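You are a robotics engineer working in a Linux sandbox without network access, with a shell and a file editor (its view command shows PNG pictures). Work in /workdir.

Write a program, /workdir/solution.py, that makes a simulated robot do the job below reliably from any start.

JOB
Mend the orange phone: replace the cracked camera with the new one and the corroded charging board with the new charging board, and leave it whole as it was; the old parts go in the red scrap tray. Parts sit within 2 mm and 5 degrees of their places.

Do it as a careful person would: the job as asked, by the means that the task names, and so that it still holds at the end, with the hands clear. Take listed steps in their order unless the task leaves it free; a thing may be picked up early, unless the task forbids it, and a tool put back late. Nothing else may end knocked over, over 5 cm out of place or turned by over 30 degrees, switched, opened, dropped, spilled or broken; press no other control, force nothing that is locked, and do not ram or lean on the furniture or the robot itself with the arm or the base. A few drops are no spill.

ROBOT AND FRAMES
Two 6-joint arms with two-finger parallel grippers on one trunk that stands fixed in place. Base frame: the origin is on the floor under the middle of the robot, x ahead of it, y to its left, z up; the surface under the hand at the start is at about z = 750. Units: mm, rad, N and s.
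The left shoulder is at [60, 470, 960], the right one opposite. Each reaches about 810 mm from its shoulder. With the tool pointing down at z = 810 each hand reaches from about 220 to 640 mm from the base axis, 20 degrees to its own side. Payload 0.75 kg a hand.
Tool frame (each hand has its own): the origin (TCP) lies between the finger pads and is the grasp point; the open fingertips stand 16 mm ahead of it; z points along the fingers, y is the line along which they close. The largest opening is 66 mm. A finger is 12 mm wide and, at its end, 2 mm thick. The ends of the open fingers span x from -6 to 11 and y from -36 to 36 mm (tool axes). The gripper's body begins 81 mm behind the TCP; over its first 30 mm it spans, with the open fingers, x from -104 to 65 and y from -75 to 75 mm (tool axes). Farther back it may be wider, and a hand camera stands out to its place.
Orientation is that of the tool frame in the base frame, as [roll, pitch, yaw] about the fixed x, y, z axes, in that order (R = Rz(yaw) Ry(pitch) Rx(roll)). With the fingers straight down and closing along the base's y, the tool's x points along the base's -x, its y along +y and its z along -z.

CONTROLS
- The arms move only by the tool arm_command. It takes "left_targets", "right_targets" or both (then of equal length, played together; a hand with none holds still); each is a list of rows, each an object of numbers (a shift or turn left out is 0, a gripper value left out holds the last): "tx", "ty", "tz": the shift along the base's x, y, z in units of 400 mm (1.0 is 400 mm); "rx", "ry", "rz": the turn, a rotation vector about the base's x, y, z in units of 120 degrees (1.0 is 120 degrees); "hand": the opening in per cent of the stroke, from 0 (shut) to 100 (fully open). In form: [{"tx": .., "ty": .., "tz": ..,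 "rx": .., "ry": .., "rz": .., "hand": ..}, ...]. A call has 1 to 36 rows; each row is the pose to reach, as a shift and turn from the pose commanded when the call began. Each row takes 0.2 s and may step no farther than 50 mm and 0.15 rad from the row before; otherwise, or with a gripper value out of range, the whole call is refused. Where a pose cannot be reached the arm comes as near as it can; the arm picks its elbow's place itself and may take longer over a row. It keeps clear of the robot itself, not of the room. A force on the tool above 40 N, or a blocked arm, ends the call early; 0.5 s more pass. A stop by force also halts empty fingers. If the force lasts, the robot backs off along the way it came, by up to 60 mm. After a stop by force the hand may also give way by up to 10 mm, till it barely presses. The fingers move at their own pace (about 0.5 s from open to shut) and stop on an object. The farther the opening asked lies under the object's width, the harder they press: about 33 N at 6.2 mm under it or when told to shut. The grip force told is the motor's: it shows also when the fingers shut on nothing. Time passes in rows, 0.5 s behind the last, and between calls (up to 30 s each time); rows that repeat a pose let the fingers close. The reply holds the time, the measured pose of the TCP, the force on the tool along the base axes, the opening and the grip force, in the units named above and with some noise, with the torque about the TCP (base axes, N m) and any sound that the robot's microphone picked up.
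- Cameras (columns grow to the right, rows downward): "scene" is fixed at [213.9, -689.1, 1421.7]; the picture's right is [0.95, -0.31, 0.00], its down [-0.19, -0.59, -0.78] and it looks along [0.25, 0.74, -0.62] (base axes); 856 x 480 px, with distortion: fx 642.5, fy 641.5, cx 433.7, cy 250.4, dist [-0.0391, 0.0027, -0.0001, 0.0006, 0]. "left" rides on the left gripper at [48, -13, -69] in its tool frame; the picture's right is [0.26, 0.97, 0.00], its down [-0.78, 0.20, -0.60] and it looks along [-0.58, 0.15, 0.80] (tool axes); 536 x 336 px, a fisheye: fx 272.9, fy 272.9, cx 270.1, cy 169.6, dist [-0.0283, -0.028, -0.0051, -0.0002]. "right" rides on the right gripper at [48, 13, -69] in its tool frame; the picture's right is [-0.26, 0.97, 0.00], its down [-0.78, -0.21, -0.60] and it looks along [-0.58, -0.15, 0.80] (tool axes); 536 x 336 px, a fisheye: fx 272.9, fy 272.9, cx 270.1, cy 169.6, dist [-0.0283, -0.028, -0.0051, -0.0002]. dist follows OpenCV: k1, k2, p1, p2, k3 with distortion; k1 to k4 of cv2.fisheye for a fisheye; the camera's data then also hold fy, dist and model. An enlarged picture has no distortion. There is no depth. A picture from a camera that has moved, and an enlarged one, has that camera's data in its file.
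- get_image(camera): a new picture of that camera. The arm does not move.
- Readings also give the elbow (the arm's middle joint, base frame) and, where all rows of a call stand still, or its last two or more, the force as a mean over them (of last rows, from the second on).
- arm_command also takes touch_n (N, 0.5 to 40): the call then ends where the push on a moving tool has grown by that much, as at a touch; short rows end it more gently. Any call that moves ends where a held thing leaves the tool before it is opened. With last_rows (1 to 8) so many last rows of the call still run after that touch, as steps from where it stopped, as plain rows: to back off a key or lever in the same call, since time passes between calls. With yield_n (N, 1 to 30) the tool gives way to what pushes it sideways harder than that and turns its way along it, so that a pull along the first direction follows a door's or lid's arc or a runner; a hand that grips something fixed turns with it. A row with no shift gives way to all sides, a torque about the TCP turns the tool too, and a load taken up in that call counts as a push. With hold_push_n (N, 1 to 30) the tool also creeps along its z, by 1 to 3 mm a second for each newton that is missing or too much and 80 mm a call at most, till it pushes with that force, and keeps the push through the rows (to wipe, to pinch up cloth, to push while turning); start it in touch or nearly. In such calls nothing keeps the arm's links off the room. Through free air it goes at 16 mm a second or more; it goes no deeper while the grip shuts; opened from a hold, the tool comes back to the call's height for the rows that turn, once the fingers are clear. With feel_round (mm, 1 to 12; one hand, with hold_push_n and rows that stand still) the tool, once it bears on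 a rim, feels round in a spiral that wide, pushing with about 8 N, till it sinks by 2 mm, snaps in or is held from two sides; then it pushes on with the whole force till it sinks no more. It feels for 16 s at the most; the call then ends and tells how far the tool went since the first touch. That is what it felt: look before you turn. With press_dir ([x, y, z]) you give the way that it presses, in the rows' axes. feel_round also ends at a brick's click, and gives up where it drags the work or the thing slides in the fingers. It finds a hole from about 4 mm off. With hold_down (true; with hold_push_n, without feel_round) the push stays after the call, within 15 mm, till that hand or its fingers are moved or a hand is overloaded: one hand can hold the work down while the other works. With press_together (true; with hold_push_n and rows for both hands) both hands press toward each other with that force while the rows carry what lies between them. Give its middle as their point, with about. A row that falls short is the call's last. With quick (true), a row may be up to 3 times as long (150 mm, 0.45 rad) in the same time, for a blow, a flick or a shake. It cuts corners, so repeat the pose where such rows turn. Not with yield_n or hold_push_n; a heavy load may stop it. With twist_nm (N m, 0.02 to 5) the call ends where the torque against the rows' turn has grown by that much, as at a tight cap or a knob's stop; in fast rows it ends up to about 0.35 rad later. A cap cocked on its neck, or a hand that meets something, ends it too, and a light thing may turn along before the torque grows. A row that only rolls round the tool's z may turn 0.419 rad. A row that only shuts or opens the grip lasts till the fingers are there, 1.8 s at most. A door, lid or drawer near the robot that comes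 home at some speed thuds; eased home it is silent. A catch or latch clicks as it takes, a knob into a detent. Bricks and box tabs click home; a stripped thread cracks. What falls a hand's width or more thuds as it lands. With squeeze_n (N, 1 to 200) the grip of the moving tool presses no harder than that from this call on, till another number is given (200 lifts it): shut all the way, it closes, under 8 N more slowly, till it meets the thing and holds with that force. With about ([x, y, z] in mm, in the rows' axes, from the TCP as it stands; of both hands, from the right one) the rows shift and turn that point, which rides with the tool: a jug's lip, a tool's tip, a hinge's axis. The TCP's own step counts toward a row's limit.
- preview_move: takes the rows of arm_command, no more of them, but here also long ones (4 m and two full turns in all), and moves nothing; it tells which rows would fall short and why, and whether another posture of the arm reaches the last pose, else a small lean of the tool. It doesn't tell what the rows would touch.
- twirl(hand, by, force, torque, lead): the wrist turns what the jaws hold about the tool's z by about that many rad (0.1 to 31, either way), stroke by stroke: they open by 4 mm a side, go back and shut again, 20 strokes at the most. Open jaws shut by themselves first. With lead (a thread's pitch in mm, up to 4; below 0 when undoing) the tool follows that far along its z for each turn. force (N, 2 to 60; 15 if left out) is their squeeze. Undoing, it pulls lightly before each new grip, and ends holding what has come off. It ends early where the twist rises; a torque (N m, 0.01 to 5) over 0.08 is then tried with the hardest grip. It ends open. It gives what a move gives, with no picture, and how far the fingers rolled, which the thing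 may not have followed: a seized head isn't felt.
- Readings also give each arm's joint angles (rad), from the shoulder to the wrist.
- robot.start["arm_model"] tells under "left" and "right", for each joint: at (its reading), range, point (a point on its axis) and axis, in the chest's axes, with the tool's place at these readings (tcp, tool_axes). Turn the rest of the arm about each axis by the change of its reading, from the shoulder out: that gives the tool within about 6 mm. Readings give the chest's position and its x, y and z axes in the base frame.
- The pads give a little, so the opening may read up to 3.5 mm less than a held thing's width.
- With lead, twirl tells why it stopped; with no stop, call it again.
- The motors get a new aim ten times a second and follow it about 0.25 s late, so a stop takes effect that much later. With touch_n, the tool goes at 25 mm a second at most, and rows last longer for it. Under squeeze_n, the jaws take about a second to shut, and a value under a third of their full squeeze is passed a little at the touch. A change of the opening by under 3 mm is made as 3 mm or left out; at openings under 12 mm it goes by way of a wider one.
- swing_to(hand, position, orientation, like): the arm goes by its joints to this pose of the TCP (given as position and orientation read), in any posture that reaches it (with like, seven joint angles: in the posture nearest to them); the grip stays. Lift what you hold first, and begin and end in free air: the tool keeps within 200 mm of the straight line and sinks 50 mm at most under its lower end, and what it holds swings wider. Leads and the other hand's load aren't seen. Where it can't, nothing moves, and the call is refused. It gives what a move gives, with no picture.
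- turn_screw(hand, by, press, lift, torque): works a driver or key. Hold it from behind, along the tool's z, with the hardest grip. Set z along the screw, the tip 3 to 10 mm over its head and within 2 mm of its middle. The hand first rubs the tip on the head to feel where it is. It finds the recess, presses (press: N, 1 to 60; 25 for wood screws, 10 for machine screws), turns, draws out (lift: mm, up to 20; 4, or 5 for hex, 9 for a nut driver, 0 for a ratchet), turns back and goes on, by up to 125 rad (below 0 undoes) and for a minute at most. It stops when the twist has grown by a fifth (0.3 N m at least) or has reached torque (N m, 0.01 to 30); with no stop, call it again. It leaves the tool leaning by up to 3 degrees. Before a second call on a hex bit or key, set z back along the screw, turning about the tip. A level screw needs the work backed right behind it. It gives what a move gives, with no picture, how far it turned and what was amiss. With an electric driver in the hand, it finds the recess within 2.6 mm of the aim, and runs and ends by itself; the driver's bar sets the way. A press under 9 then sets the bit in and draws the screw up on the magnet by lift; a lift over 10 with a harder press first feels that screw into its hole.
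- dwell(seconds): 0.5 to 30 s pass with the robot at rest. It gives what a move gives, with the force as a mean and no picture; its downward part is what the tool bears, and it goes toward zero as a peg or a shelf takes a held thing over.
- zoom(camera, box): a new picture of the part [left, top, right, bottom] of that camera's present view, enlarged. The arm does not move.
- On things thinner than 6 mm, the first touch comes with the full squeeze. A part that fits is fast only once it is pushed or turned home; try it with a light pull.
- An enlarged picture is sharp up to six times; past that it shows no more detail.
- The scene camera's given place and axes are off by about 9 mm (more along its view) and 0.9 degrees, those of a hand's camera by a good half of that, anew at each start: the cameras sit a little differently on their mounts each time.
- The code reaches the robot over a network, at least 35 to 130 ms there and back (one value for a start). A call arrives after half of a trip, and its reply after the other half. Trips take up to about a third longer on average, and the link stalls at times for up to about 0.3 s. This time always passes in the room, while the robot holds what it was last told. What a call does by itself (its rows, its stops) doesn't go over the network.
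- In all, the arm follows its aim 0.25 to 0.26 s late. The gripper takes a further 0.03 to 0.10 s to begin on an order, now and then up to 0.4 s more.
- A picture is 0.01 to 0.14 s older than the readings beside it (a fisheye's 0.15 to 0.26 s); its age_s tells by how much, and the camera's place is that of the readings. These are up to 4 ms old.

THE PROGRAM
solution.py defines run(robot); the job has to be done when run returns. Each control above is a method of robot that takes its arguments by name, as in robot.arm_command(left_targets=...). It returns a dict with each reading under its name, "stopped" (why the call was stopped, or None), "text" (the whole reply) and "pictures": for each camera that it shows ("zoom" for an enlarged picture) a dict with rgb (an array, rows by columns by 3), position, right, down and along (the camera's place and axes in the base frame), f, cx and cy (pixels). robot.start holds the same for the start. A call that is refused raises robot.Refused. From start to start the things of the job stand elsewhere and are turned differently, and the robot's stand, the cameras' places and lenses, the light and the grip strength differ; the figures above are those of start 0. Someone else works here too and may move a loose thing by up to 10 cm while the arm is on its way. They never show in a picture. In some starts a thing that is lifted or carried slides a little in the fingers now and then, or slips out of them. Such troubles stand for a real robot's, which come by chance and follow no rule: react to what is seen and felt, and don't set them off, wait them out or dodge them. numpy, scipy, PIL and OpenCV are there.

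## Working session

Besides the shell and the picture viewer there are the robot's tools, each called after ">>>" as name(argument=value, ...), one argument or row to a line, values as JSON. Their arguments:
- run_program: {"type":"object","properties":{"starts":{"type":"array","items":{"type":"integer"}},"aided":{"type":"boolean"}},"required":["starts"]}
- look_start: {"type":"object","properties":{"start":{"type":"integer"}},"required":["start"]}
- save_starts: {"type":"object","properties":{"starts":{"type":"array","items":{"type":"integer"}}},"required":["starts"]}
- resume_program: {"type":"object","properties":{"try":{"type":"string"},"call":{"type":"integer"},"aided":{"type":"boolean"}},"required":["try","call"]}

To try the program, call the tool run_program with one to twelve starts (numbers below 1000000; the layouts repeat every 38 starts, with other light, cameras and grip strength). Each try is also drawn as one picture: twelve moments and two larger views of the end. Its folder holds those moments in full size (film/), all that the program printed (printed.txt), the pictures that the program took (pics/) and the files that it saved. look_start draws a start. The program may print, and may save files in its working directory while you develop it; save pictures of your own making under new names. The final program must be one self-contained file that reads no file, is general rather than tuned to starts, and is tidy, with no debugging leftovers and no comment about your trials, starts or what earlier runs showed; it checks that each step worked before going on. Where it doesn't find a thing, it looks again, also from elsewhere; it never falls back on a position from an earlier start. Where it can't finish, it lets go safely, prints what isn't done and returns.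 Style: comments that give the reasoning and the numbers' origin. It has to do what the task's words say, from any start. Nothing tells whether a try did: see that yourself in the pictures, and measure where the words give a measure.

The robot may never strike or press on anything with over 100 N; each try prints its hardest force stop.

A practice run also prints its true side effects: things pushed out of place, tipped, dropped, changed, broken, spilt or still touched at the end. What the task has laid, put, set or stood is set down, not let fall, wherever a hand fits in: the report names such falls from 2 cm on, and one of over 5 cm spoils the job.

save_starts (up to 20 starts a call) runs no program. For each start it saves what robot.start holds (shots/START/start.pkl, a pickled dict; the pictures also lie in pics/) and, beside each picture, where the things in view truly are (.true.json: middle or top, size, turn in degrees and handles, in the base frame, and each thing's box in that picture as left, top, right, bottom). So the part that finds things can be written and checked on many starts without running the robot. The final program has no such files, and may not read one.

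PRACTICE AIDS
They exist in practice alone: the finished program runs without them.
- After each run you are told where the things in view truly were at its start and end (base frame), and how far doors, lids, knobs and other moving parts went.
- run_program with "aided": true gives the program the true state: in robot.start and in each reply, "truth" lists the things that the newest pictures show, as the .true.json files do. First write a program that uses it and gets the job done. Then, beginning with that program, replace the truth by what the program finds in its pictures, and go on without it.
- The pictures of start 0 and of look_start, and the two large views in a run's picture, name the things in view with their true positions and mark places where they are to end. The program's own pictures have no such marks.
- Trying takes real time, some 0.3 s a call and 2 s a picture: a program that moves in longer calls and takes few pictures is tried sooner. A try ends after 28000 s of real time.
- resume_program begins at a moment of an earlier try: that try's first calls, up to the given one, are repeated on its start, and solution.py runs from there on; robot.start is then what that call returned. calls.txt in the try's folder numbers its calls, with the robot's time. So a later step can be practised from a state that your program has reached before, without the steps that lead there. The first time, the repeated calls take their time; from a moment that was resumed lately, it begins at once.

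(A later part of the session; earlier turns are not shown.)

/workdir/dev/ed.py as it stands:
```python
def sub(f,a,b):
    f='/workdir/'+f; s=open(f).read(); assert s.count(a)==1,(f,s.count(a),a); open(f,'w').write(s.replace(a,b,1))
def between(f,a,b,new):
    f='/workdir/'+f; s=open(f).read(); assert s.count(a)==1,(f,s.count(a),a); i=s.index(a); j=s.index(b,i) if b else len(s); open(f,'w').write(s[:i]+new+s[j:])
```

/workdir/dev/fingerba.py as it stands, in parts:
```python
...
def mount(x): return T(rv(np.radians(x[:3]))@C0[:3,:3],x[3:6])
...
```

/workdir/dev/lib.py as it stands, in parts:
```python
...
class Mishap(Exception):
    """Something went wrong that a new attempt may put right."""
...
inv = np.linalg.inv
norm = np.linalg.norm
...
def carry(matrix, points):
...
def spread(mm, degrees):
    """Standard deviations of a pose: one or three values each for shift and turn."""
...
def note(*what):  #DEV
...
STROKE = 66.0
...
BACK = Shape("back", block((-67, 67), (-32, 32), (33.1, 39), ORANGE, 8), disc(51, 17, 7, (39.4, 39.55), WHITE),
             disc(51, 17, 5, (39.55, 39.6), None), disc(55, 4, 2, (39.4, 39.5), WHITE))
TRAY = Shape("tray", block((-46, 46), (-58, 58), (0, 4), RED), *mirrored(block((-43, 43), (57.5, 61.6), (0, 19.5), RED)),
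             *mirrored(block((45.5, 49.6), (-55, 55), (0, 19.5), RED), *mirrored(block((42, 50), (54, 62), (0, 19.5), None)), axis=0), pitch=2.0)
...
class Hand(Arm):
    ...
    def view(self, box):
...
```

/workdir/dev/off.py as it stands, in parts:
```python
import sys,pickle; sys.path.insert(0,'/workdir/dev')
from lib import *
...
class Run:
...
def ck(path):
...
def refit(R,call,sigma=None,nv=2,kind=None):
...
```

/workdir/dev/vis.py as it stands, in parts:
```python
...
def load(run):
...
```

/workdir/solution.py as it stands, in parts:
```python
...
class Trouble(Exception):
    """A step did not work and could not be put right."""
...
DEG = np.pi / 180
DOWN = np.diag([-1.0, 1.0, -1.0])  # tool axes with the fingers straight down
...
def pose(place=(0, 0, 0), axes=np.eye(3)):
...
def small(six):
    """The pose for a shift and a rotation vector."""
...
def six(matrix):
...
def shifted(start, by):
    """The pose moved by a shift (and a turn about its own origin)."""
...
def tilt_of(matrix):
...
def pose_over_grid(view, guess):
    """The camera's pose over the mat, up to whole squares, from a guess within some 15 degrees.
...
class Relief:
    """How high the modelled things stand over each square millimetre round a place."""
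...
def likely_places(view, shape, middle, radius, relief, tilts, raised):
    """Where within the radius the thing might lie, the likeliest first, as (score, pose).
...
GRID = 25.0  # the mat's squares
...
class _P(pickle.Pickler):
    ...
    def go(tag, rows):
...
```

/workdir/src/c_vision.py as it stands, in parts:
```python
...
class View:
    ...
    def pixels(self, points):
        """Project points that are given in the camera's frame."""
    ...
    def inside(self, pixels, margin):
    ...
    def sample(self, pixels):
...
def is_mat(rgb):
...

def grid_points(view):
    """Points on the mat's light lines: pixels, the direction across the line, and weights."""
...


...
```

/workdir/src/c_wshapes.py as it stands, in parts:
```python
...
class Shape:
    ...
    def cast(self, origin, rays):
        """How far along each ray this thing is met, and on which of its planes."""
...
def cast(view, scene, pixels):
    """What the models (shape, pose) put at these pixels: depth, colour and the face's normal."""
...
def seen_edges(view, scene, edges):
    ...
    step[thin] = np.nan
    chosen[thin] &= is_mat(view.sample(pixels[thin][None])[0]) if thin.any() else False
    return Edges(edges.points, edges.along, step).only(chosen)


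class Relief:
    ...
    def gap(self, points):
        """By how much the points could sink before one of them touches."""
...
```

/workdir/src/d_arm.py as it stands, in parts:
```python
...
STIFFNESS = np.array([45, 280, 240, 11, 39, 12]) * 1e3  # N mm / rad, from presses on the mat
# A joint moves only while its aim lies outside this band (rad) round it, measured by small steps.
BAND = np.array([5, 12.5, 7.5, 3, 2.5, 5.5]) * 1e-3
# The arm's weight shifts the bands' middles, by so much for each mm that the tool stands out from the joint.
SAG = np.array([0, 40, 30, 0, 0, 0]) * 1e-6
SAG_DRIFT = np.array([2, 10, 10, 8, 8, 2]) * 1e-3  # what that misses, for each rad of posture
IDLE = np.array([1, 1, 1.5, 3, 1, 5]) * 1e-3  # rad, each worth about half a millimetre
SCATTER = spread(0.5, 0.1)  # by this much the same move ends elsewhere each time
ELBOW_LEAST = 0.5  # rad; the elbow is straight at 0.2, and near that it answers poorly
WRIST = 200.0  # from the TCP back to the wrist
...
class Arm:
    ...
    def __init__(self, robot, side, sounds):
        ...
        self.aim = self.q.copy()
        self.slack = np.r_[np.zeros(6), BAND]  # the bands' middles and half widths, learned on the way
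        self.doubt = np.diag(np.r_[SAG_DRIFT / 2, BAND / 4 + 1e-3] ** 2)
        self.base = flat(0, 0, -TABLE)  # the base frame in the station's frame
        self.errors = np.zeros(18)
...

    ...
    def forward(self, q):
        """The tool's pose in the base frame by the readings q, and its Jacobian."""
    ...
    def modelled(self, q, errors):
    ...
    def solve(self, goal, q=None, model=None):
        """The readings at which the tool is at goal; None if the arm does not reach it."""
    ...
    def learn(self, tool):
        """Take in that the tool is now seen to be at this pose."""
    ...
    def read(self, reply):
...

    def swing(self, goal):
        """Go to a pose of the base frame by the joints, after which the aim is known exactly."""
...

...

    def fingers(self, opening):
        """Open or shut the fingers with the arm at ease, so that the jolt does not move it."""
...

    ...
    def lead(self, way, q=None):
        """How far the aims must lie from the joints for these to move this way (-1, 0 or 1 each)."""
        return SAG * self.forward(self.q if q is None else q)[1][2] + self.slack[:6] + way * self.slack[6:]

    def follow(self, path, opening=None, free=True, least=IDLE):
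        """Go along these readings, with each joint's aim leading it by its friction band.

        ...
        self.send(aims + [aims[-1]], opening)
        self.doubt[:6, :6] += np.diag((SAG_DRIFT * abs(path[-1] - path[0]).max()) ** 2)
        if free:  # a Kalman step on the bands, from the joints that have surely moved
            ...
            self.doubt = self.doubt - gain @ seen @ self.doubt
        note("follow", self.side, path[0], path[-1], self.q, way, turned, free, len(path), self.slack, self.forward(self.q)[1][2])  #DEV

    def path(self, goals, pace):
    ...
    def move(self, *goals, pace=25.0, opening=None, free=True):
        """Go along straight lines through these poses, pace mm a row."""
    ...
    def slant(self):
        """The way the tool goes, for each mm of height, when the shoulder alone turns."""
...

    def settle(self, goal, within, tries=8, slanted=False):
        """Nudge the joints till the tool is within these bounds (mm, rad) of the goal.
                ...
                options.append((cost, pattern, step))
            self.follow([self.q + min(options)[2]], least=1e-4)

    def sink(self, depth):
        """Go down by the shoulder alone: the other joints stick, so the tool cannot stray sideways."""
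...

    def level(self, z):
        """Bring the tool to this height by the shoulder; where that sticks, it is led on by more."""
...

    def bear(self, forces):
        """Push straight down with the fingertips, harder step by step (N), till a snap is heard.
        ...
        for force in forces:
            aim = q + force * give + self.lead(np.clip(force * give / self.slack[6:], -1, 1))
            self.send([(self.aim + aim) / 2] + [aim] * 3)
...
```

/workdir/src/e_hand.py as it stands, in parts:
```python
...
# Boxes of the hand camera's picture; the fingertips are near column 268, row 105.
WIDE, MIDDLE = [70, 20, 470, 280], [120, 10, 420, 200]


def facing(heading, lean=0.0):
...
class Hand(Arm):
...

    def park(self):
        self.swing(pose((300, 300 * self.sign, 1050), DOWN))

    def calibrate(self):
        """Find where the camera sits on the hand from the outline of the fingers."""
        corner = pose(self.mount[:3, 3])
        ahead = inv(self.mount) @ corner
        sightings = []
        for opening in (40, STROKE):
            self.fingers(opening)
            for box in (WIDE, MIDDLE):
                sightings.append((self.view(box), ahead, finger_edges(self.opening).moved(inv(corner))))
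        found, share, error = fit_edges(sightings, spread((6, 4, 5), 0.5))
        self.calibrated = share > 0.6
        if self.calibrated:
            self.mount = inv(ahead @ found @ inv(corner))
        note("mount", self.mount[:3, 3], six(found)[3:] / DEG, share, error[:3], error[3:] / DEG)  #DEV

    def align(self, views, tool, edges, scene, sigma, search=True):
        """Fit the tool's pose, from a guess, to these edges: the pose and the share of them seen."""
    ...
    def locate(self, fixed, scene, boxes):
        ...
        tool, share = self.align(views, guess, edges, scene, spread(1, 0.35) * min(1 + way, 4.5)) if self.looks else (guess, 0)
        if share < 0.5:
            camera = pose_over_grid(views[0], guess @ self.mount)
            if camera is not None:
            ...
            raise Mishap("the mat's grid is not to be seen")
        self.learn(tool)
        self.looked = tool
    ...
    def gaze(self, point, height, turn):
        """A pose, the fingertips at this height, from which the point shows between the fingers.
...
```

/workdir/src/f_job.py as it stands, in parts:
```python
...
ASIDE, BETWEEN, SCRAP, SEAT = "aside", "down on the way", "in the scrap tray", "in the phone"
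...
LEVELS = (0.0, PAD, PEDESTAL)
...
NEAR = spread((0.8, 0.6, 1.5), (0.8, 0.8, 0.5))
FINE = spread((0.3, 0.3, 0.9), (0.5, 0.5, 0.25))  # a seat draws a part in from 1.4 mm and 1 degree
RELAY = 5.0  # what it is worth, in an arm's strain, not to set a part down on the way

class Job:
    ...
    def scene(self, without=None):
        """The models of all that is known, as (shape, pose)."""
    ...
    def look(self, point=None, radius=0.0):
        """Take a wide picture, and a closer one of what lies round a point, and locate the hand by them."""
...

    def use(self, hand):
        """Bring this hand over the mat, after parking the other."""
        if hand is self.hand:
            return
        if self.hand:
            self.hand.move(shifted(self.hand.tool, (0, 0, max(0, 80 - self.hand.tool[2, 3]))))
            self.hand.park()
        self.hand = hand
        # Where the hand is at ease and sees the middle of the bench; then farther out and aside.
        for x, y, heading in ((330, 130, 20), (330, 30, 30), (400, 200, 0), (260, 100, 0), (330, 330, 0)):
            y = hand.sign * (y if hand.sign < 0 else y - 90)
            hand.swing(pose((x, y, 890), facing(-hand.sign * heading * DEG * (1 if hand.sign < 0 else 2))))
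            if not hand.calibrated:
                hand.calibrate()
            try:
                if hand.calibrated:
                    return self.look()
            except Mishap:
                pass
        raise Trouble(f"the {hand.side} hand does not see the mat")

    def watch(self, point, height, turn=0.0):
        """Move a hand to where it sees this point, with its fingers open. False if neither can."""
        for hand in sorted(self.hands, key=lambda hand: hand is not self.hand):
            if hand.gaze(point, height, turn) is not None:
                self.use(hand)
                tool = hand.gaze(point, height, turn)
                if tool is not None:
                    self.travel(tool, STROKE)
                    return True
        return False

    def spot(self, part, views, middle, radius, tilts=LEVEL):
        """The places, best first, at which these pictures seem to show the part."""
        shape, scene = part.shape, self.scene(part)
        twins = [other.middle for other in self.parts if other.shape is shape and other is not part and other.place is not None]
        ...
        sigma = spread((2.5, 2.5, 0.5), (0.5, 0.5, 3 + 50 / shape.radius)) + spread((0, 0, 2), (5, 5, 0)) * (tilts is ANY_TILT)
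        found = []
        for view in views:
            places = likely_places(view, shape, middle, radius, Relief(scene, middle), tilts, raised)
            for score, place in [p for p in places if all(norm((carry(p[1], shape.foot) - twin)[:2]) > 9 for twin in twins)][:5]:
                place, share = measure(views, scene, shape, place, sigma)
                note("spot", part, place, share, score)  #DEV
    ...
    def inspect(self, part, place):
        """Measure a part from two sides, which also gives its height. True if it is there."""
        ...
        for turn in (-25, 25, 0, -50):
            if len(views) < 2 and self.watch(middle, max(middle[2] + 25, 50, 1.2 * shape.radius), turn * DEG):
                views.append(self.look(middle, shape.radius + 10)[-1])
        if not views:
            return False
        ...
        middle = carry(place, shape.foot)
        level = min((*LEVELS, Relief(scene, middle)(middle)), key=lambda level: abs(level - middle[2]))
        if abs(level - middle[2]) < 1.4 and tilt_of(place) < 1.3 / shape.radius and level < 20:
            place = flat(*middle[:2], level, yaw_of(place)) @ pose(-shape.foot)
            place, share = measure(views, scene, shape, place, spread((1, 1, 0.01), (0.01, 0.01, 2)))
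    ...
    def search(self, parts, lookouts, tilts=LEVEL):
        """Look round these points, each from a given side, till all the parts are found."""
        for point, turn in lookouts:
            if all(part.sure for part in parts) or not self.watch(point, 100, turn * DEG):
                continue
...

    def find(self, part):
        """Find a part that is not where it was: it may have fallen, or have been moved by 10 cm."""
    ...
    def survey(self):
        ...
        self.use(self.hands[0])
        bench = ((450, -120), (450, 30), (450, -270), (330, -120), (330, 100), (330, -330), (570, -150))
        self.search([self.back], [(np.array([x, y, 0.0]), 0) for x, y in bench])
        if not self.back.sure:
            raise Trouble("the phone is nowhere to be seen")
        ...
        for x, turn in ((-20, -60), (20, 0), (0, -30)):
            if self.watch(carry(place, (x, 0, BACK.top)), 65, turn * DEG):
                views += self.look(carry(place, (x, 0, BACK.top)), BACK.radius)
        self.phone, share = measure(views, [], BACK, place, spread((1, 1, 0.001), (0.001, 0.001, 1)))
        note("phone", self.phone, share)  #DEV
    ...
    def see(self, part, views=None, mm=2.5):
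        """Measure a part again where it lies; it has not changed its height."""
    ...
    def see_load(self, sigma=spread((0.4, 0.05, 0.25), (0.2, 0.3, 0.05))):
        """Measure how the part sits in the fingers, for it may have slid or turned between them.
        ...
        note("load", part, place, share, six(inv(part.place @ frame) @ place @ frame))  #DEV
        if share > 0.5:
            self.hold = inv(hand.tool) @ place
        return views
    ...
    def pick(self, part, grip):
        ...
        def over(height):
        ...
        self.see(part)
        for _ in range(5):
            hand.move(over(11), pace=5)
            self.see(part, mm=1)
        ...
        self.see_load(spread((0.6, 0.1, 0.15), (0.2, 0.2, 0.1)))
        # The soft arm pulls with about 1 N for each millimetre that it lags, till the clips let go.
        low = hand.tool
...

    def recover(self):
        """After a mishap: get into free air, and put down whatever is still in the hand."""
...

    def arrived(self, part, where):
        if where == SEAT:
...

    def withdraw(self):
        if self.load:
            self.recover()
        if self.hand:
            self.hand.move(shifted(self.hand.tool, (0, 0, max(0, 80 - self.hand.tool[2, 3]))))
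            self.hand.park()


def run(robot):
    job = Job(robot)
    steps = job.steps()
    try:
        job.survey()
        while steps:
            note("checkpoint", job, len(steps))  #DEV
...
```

View /workdir/pics/t.png

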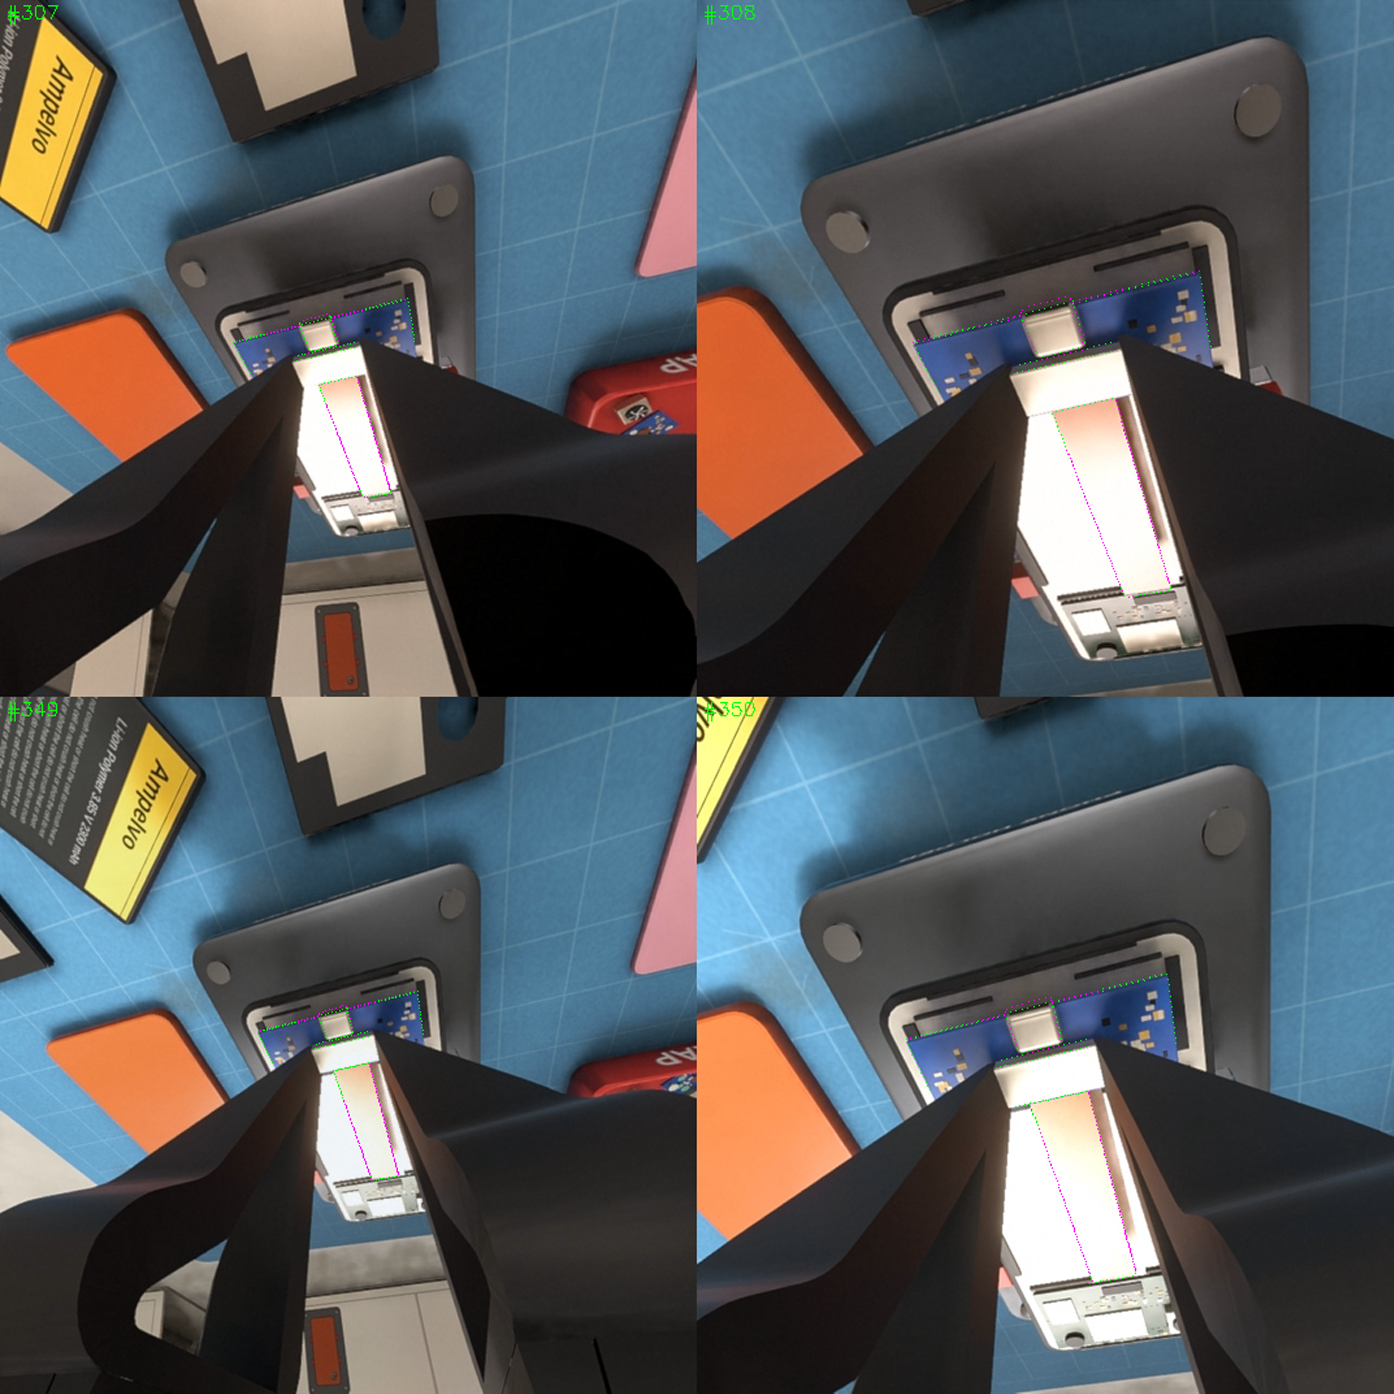

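```bash
cd /workdir; cp -r src /tmp/src_bak3; cat > /tmp/ed1.py <<'E'
import sys; sys.path.insert(0,'/workdir/dev')
from ed import *
A='src/d_arm.py'
between(A,'# A joint moves only while','ELBOW_LEAST =','''# A joint moves only while its aim lies outside this band (rad) round it, measured by small steps.
BAND = np.array([4.8, 13.6, 6.7, 1.3, 1.8, 5.7]) * 1e-3
# The arm's weight shifts the bands' middles, by so much for each mm that the tool stands out from the joint.
SAG = np.array([0, 43.5, 30, 82, 88, 0]) * 1e-6
IDLE = np.array([1, 1, 1.5, 3, 1, 5]) * 1e-3  # rad, each worth about half a millimetre
SCATTER = spread(0.5, 0.13)  # by this much the same move ends elsewhere each time
ROW = spread(45, 7.5)  # the longest step that is asked of one row
''')
between(A,'        self.slack = np.r_[np.zeros(6), BAND]','        self.base =','''        self.bias = np.zeros(6)  # what SAG misses, learned on the way
''')
between(A,'    def swing(self, goal):','    def fingers(self','''    def call(self, control, **arguments):
        try:
            reply = control(**arguments)
        except self.robot.Refused as refusal:
            raise Mishap(f"the {self.side} arm refused a move: {refusal}") from None
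        self.read(reply)
        return reply

    def swing(self, goal):
        """Go to a pose of the base frame by the joints, after which the aim is known exactly."""
        angles = Rotation.from_matrix(goal[:3, :3]).as_euler("xyz")
        self.call(self.robot.swing_to, hand=self.side, position=goal[:3, 3].tolist(), orientation=angles.tolist())
        aim = self.solve(goal, self.q, self.forward)
        self.aim = self.q.copy() if aim is None else aim

    def send(self, aims, opening=None):
        """Play a row for each of these aims (joint angles), and more where they lie far apart."""
        steps = []
        for start, end in zip([self.aim] + aims, aims):
            change = gap(self.forward(end)[0], self.forward(start)[0]) / ROW
            count = 1 + int(max(norm(change[:3]), norm(change[3:])))
            steps += [start + (end - start) * k / count for k in range(1, count + 1)]
        for first in range(0, len(steps), 36):
            start, rows = self.forward(self.aim)[0], []
            for aim in steps[first:first + 36]:
                change = gap(self.forward(aim)[0], start) / spread(400, 120)
                rows.append(dict(zip(("tx", "ty", "tz", "rx", "ry", "rz"), change.tolist())))
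                if opening is not None:
                    rows[-1]["hand"] = float(np.clip(100 * opening / STROKE, 0, 100))
            reply = self.call(self.robot.arm_command, **{self.side + "_targets": rows})
            self.aim = aim
            if reply["stopped"] or "out of reach" in reply["text"]:
                self.aim = self.q + np.clip(0, self.lead(-1), self.lead(1))
                raise Mishap(reply["stopped"] or "a row fell short")

''')
sub(A,"[1][2] + self.slack[:6] + way * self.slack[6:]","[1][2] + self.bias + way * BAND")
between(A,'        self.doubt[:6, :6] +=','        note("follow"','''        if free:  # from the joints that have surely moved; slowly, since one move is mostly scatter
            self.bias += 0.06 * (path[-1] - self.q) * (abs(path[-1] - turned) > 0.006)
''')
sub(A,'len(path), self.slack,','len(path), np.r_[self.bias, BAND],')
sub(A,'def settle(self, goal, within, tries=8, slanted=False):','def settle(self, goal, within, tries, slanted=False, free=True):')
sub(A,'self.follow([self.q + min(options)[2]], least=1e-4)','self.follow([self.q + min(options)[2]], free=free, least=1e-4)')
between(A,'    def level(self, z):','    def bear(','')
sub(A,'force * give / self.slack[6:]','force * give / BAND')

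sub('src/c_wshapes.py','''    chosen[thin] &= is_mat(view.sample(pixels[thin][None])[0]) if thin.any() else False
''','''    if len(edges):  # a grid line needs mat round it, and no edge shows where glare has made both sides white
        beside = view.sample(np.stack([pixels - 3 * across, pixels + 3 * across]))
        chosen &= np.where(thin, is_mat(beside).all(0), beside.min((0, 2)) < 215)
''')
sub('src/c_vision.py','''def grid_points(view):''','''def is_red(rgb):
    red, green, blue = np.moveaxis(rgb + 4.0, -1, 0)
    return (red > 1.6 * green) & (blue < 1.25 * green) & (blue > 0.62 * green)


def grid_points(view):''')
E
python3 /tmp/ed1.py; python3 dev/build.py dev; cat > /tmp/t5.py <<'E'
import sys; sys.path.insert(0,'/workdir/dev')
from off import *
for s in (11,12):
    R=Run('017_start%d'%s)
    for c in [p[0] for p in R.parts if p[1] in('load','see') and 'board' in p[2] and 'cover' not in p[2]]:
        q,sh,V=refit(R,c); print('%.2f'%sh,end=' ')
    print()
# tray / pad / back colours
import glob
for s in (0,1,3,7,11,12):
    R=Run('017_start%d'%s); J=ck(sorted(glob.glob('runs/017_start%d/ck_*'%s),key=lambda f:int(f.split('_')[-1][:-4]))[0]); out=[]
    for name,place,pts in (('tray',J.tray.place,TRAY.sole*.8+(0,0,10)),('pad',J.phone,np.array([(x,y,2.4) for x in range(-100,-50,8) for y in (125,165)])),('back',J.phone,BACK.sole*(.8,.8,0)+(0,0,39))):
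        C=[]
        for n,v in R.views.items():
            if v.known and n<60:
                px=v.pixels(carry(inv(v.pose)@place,pts)); ok=v.inside(px,3)
                if ok.mean()>.9:
                    d,col,_=cast(v,[v.fingers],px); ok&=np.isfinite(col).all(1)
                    if ok.sum()>5: c=v.sample(px[ok][None])[0]; C.append(is_red(c).mean()); last=np.median(c,0)
        out.append('%s %s %s'%(name,np.percentile(C,[0,50,100]).round(2),last.round()))
    print(s,*out)
E
python3 /tmp/t5.py
```

```text
0.82 0.78 0.57 0.60 0.86 0.92 0.91 0.90 0.93 0.94 0.56 0.53 0.67 
0.91 0.83 0.77 0.56 0.84 0.85 0.91 0.91 0.85 0.90 0.87 0.84 0.91 0.91 0.92 0.94 0.61 0.56 0.87 
0 tray [0.85 1.   1.  ] [156.  43.  34.] pad [0. 0. 0.] [242. 202. 200.] back [0.   0.08 0.44] [254. 136.  71.]
1 tray [1. 1. 1.] [109.  32.  28.] pad [0. 0. 0.] [138.  94. 103.] back [0.   0.34 0.89] [193.  94.  52.]
3 tray [0.96 1.   1.  ] [161.  62.  56.] pad [0. 0. 0.] [225. 159. 165.] back [0.   0.11 0.44] [254. 173. 117.]
7 tray [1. 1. 1.] [126.  37.  33.] pad [0. 0. 0.] [180. 131. 145.] back [0.13 0.19 0.6 ] [206. 121.  95.]
11 tray [0.86 1.   1.  ] [137.  39.  33.] pad [0. 0. 0.] [197. 127. 131.] back [0.   0.2  0.36] [217. 114.  82.]
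12 tray [0.6 1.  1. ] [161.  50.  42.] pad [0. 0. 0.] [229. 160. 167.] back [0.   0.11 0.35] [250. 132.  81.]
```

```bash
cd /workdir; cat > /tmp/ed2.py <<'E'
import sys; sys.path.insert(0,'/workdir/dev')
from ed import *
J='src/f_job.py'; H='src/e_hand.py'; A='src/d_arm.py'
sub(A,'''    def send(self, aims''','''    def reset(self):
        """Learn the aim anew where the arm stands; a stop leaves it in doubt."""
        self.swing(self.forward(self.q + self.lead(0))[0])

    def send(self, aims''')
sub(H,'''    def park(self):
        self.swing(pose((300, 300 * self.sign, 1050), DOWN))
''','''    def park(self):
        """Rise clear of the bench and go to the robot's side, out of the other arm's way."""
        if self.tool[2, 3] < SWING_HEIGHT:
            self.move(shifted(self.tool, (0, 0, SWING_HEIGHT - self.tool[2, 3])))
        self.swing(pose((300, 300 * self.sign, 1050), DOWN))

    def enter(self, point):
        """Swing in over the bench and come down to where the grid round this point shows well."""
        high, low = self.gaze(point, SWING_HEIGHT, 0), self.gaze(point, 80, 0)
        q = None if high is None or low is None else self.solve(high)
        if q is None:
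            raise Mishap("a place is out of the arm's reach")
        self.swing(self.forward(q)[0])
        self.move(low)
        self.looked = None
        if not self.calibrated:
            self.calibrate()
''')
sub(H,'''WIDE, MIDDLE = [70, 20, 470, 280], [120, 10, 420, 200]
''','''WIDE, MIDDLE = [70, 20, 470, 280], [120, 10, 420, 200]
SWING_HEIGHT = 125.0  # a swing may dip by 50 mm, and the fingertips must still clear the phone
''')
sub(H,'''        self.calibrated = share > 0.6
        if self.calibrated:
            self.mount = inv(ahead @ found @ inv(corner))
        note("mount", self.mount[:3, 3], six(found)[3:] / DEG, share, error[:3], error[3:] / DEG)  #DEV
''','''        note("mount", inv(ahead @ found @ inv(corner))[:3, 3], six(found)[3:] / DEG, share, error[:3], error[3:] / DEG)  #DEV
        if share < 0.7:
            raise Mishap("the fingers do not stand out from what is behind them")
        self.mount, self.calibrated = inv(ahead @ found @ inv(corner)), True
''')
between(H,'        if share < 0.5:\n            camera','        self.learn(tool)','''        camera = pose_over_grid(views[0], guess @ self.mount) if share < 0.55 else None
        if camera is not None:
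            tool = camera @ inv(self.mount)
            tool[:2, 3] += GRID * np.round((guess[:2, 3] - tool[:2, 3]) / GRID)
            squares = [(x, y, 0) for x in (0, -GRID, GRID) for y in (0, -GRID, GRID)]
            shares = [self.align(views, shifted(tool, by), things, scene, spread(0.7, 0.2), False)[1] for by in squares]
            note("squares", np.array(shares))  #DEV
            tool = shifted(tool, squares[np.argmax(shares) if max(shares) > 0.55 else 0])
        if camera is not None or norm(tool[:3, 3] - guess[:3, 3]) > 0.7:
            tool, share = self.align(views, tool, edges, scene, spread(1, 0.35), False)
        note("located", self.side, tool[:3, 3], gap(tool, guess)[:3], gap(tool, guess)[3:] / DEG, round(share, 2))  #DEV
        if share < 0.45:
            self.rest = gap(guess, self.modelled(self.q, self.errors)[0])
            raise Mishap("the mat's grid is not to be seen")
''')
between(J,'    def use(self, hand):','    def spot(self','''    def use(self, hand):
        """Bring this hand over the mat, after parking the other."""
        if hand is self.hand:
            return
        if self.hand:
            self.hand.park()
            if not hand.looks:  # both arms stand on one base
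                hand.errors[6:12] = self.hand.errors[6:12]
        self.hand = hand
        middle = np.array(BENCH[0] + (0,)) if self.phone is None else self.phone[:3, 3]
        for x, y in ((-80, 50), (-20, 80), (-120, 0), (-120, 100), (-80, -80), (0, 200), (-120, -200)):
            try:
                hand.enter(middle + (x, y * hand.sign, 0))
                self.look()
                return
            except Mishap as mishap:
                print(f"Looking from elsewhere: {mishap}")
        raise Trouble(f"the {hand.side} hand does not find the mat")

    def watch(self, point, radius, height, turn):
        """Look at a point from this height and side, with either hand. No views if that fails."""
        for hand in sorted(self.hands, key=lambda hand: hand is not self.hand):
            if hand.gaze(point, height, turn * DEG) is not None:
                self.use(hand)
                tool = hand.gaze(point, height, turn * DEG)
                try:
                    if tool is not None:
                        self.travel(tool, STROKE)
                        return self.look(point, radius)
                except Mishap as mishap:
                    print(f"Looking from elsewhere: {mishap}")
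                    break
        return []

''')
sub(J,'''        found = []
        for view in views:
            places = likely_places(view, shape, middle, radius, Relief(scene, middle), tilts, raised)
            for score, place in [p for p in places if all(norm((carry(p[1], shape.foot) - twin)[:2]) > 9 for twin in twins)][:5]:
''','''
        def plausible(view, place):
            if part is self.tray:  # its outline alone is too like the pad's
                return is_red(view.sample(view.pixels(carry(inv(view.pose) @ place, 0.7 * shape.sole))[None])).mean() > 0.3
            return all(norm((carry(place, shape.foot) - twin)[:2]) > 9 for twin in twins)

        found = []
        for view in views:
            places = likely_places(view, shape, middle, radius, Relief(scene, middle), tilts, raised)
            for score, place in [p for p in places if plausible(view, p[1])][:5]:
''')
sub(J,'''            if len(views) < 2 and self.watch(middle, max(middle[2] + 25, 50, 1.2 * shape.radius), turn * DEG):
                views.append(self.look(middle, shape.radius + 10)[-1])
''','''            if len(views) < 2:
                views += self.watch(middle, shape.radius + 10, max(middle[2] + 25, 50, 1.2 * shape.radius), turn)[-1:]
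''')
sub(J,'''        level = min((*LEVELS, Relief(scene, middle)(middle)), key=lambda level: abs(level - middle[2]))
        if abs(level - middle[2]) < 1.4 and tilt_of(place) < 1.3 / shape.radius and level < 20:
''','''        levels = (0,) if part is self.tray else (*LEVELS, Relief(scene, middle)(middle))
        level = min(levels, key=lambda level: abs(level - middle[2]))
        if part is self.tray or abs(level - middle[2]) < 1.4 and tilt_of(place) < 1.3 / shape.radius and level < 20:
''')
between(J,'            if all(part.sure for part in parts) or not self.watch','    def find(self','''            if all(part.sure for part in parts):
                return
            views = self.watch(point, 100, 100, turn)
            for part in parts:
                if not part.sure:
                    any(self.inspect(part, place) for place in self.spot(part, views, point, 130, tilts)[:2])

''')
sub(J,'''        bench = ((450, -120), (450, 30), (450, -270), (330, -120), (330, 100), (330, -330), (570, -150))
        self.search([self.back], [(np.array([x, y, 0.0]), 0) for x, y in bench])
''','''        self.search([self.back], [(np.array([x, y, 0.0]), 0) for x, y in BENCH])
''')
sub(J,'''            if self.watch(carry(place, (x, 0, BACK.top)), 65, turn * DEG):
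                views += self.look(carry(place, (x, 0, BACK.top)), BACK.radius)
''','''            views += self.watch(carry(place, (x, 0, BACK.top)), BACK.radius, 65, turn)
''')
sub(J,'''RELAY = 5.0''','''BENCH = ((450, -120), (450, 30), (450, -270), (330, -120), (330, 100), (330, -330), (570, -150))  # places to look at
RELAY = 5.0''')
sub(J,'''        if share > 0.5:
            self.hold''','''        if share > 0.4:
            self.hold''')
between(J,'        for _ in range(5):\n            hand.move(over(11)','        # The soft arm pulls','''        # The last way down is the shoulder's arc. It is centred where the tips pass the part's top
        # if they barely clear it, and otherwise near the end.
        depth, tight = part.shape.top - grip.frame[2, 3], grip.opening - grip.width < 5
        centred = depth if tight else 1.0
        for _ in range(4):
            hand.move(over(11), pace=5)
            self.see(part, mm=1)
            poised = shifted(over(centred), (depth + 1.5 - centred) * hand.slant())
            hand.move(poised, pace=2)
            hand.settle(poised, NEAR * (0.7 if tight else 1), 6, slanted=True)
            hand.sink(gap(hand.tool, over(0))[2])
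            note("down", gap(hand.tool, over(0)))  #DEV
            # If it stays higher than this, a fingertip has landed on the part.
            if gap(hand.tool, over(0))[2] < depth - 0.8 and hand.settle(over(0), ROUND, 4, free=False):
                break
        else:
            part.sure = False
            raise Mishap(f"the fingers do not get round the {part.name}")
        before = hand.tool
        hand.fingers(0)
        note("gripped", hand.opening, gap(hand.tool, before)[:3])  #DEV
        if abs(hand.opening + 1.1 - grip.width) > 2:
            part.sure = False
            raise Mishap(f"the fingers have missed the {part.name}")
        # The fingers have centred the part between them and turned it square. The jolt may have
        # moved the hand, most likely after they had it.
        miss = six(inv(before @ inv(grip.tool) @ grip.frame) @ part.place @ grip.frame) * (1, 0, 1, 1, 1, 0)
        self.load, self.grip, self.hold = part, grip, inv(grip.tool) @ grip.frame @ small(miss) @ inv(grip.frame)
        jolt = abs(gap(hand.tool, before)) / 2
        self.see_load(spread((0.5 + norm(jolt[:2]), 0.1, 0.15 + jolt[2]), (0.2, 0.2, 0.1)))
''')
sub(J,'''FINE = spread''','''ROUND = spread((1.6, 1.6, 0.8), 1.5)  # of the fingers round a part, whose sides are 3 mm high
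FINE = spread''')
between(J,'    def recover(self):','    def arrived(self','''    def put_down(self):
        """Lower the load on to whatever is under it, and let go."""
        part = self.load
        sole = carry(self.hand.tool @ self.hold, part.shape.sole)
        self.hand.move(shifted(self.hand.tool, (0, 0, -Relief(self.scene(part), sole[0]).gap(sole))), pace=3, free=False)
        self.let_go()
        part.sure = False

    def recover(self):
        """After a mishap: get into free air, and put down whatever is still in the hand."""
        hand = self.hand
        if self.load:
            hand.fingers(0)
            if abs(hand.opening + 1.1 - self.grip.width) > 2:
                self.scene()
                self.load.sure, self.load = False, None
        if not self.load:
            hand.fingers(min(STROKE, hand.opening + 7))
        hand.move(shifted(hand.tool, (0, 0, min(8 if self.load else 25, 100 - hand.tool[2, 3]))), pace=3, free=False)
        hand.reset()
        if self.load:
            self.see_load()
            self.grip = copy.copy(self.grip)
            self.grip.tool = inv(self.hold)
            places, liking = self.spots(self.load, BETWEEN)
            costs = self.costs(self.load, hand, [self.grip], places)[0] + liking
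            self.lay(places[costs.argmin()], BETWEEN) if np.isfinite(costs).any() else self.put_down()

''')
between(J,'    def withdraw(self):','def run(robot)','''    def withdraw(self):
        """Put down what is still held, on the mat or else where it is, and take the hand away."""
        for unload in (self.recover, self.recover, self.put_down):
            try:
                if self.load:
                    unload()
                if self.hand:
                    self.hand.park()
                return
            except Mishap as mishap:
                print(f"While withdrawing: {mishap}")


''')
E
python3 /tmp/ed2.py; python3 dev/build.py dev; python3 -m pyflakes solution.py 2>/dev/null | head; python3 - <<'E'
import sys; sys.path.insert(0,'/workdir/dev')
from off import *
class R: pass
r=R(); r.start=pickle.load(open('/workdir/shots/0/start.pkl','rb'))
J=Job(r)
for P in ((450,-120),(450,-194),(500,-194),(500,-94)):
  for h in J.hands:
    out=[]
    for x,y in ((-80, 50), (-20, 80), (-120, 0), (-120, 100), (-80, -80), (0, 200), (-120, -200)):
        p=np.array([P[0]+x,P[1]+y*h.sign,0.]); a,b=h.gaze(p,125,0),h.gaze(p,80,0)
        out.append('-' if a is None or b is None else '(%d,%d)%s'%(*b[:2,3],'' if h.solve(a) is not None else '!'))
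    print(P,h.side,*out)
E
```

```text
(450, -120) right (324,-197) (380,-221) (288,-154) (283,-246) (329,-75) (396,-327) (296,38)
(450, -120) left (334,-32) (390,-6) (291,-64) (295,18) (289,-54) (405,107) -
(450, -194) right (320,-265) (378,-287) (284,-222) - (326,-145) (396,-392) (293,-33)
(450, -194) left (306,-45) (357,-22) (262,-60) (297,-53) - (408,36) -
(500, -194) right (369,-261) (427,-285) (332,-219) (328,-308) (374,-142) (446,-391) (340,-30)
(500, -194) left (342,-35) (383,0) (297,-49) (336,-41) - (445,46) -
(500, -94) right (373,-170) (430,-194) (336,-126) (332,-219) (378,-47) (446,-302) (327,37)
(500, -94) left (381,-9) (427,28) (336,-41) (341,40) (328,-35) (453,128) -
```

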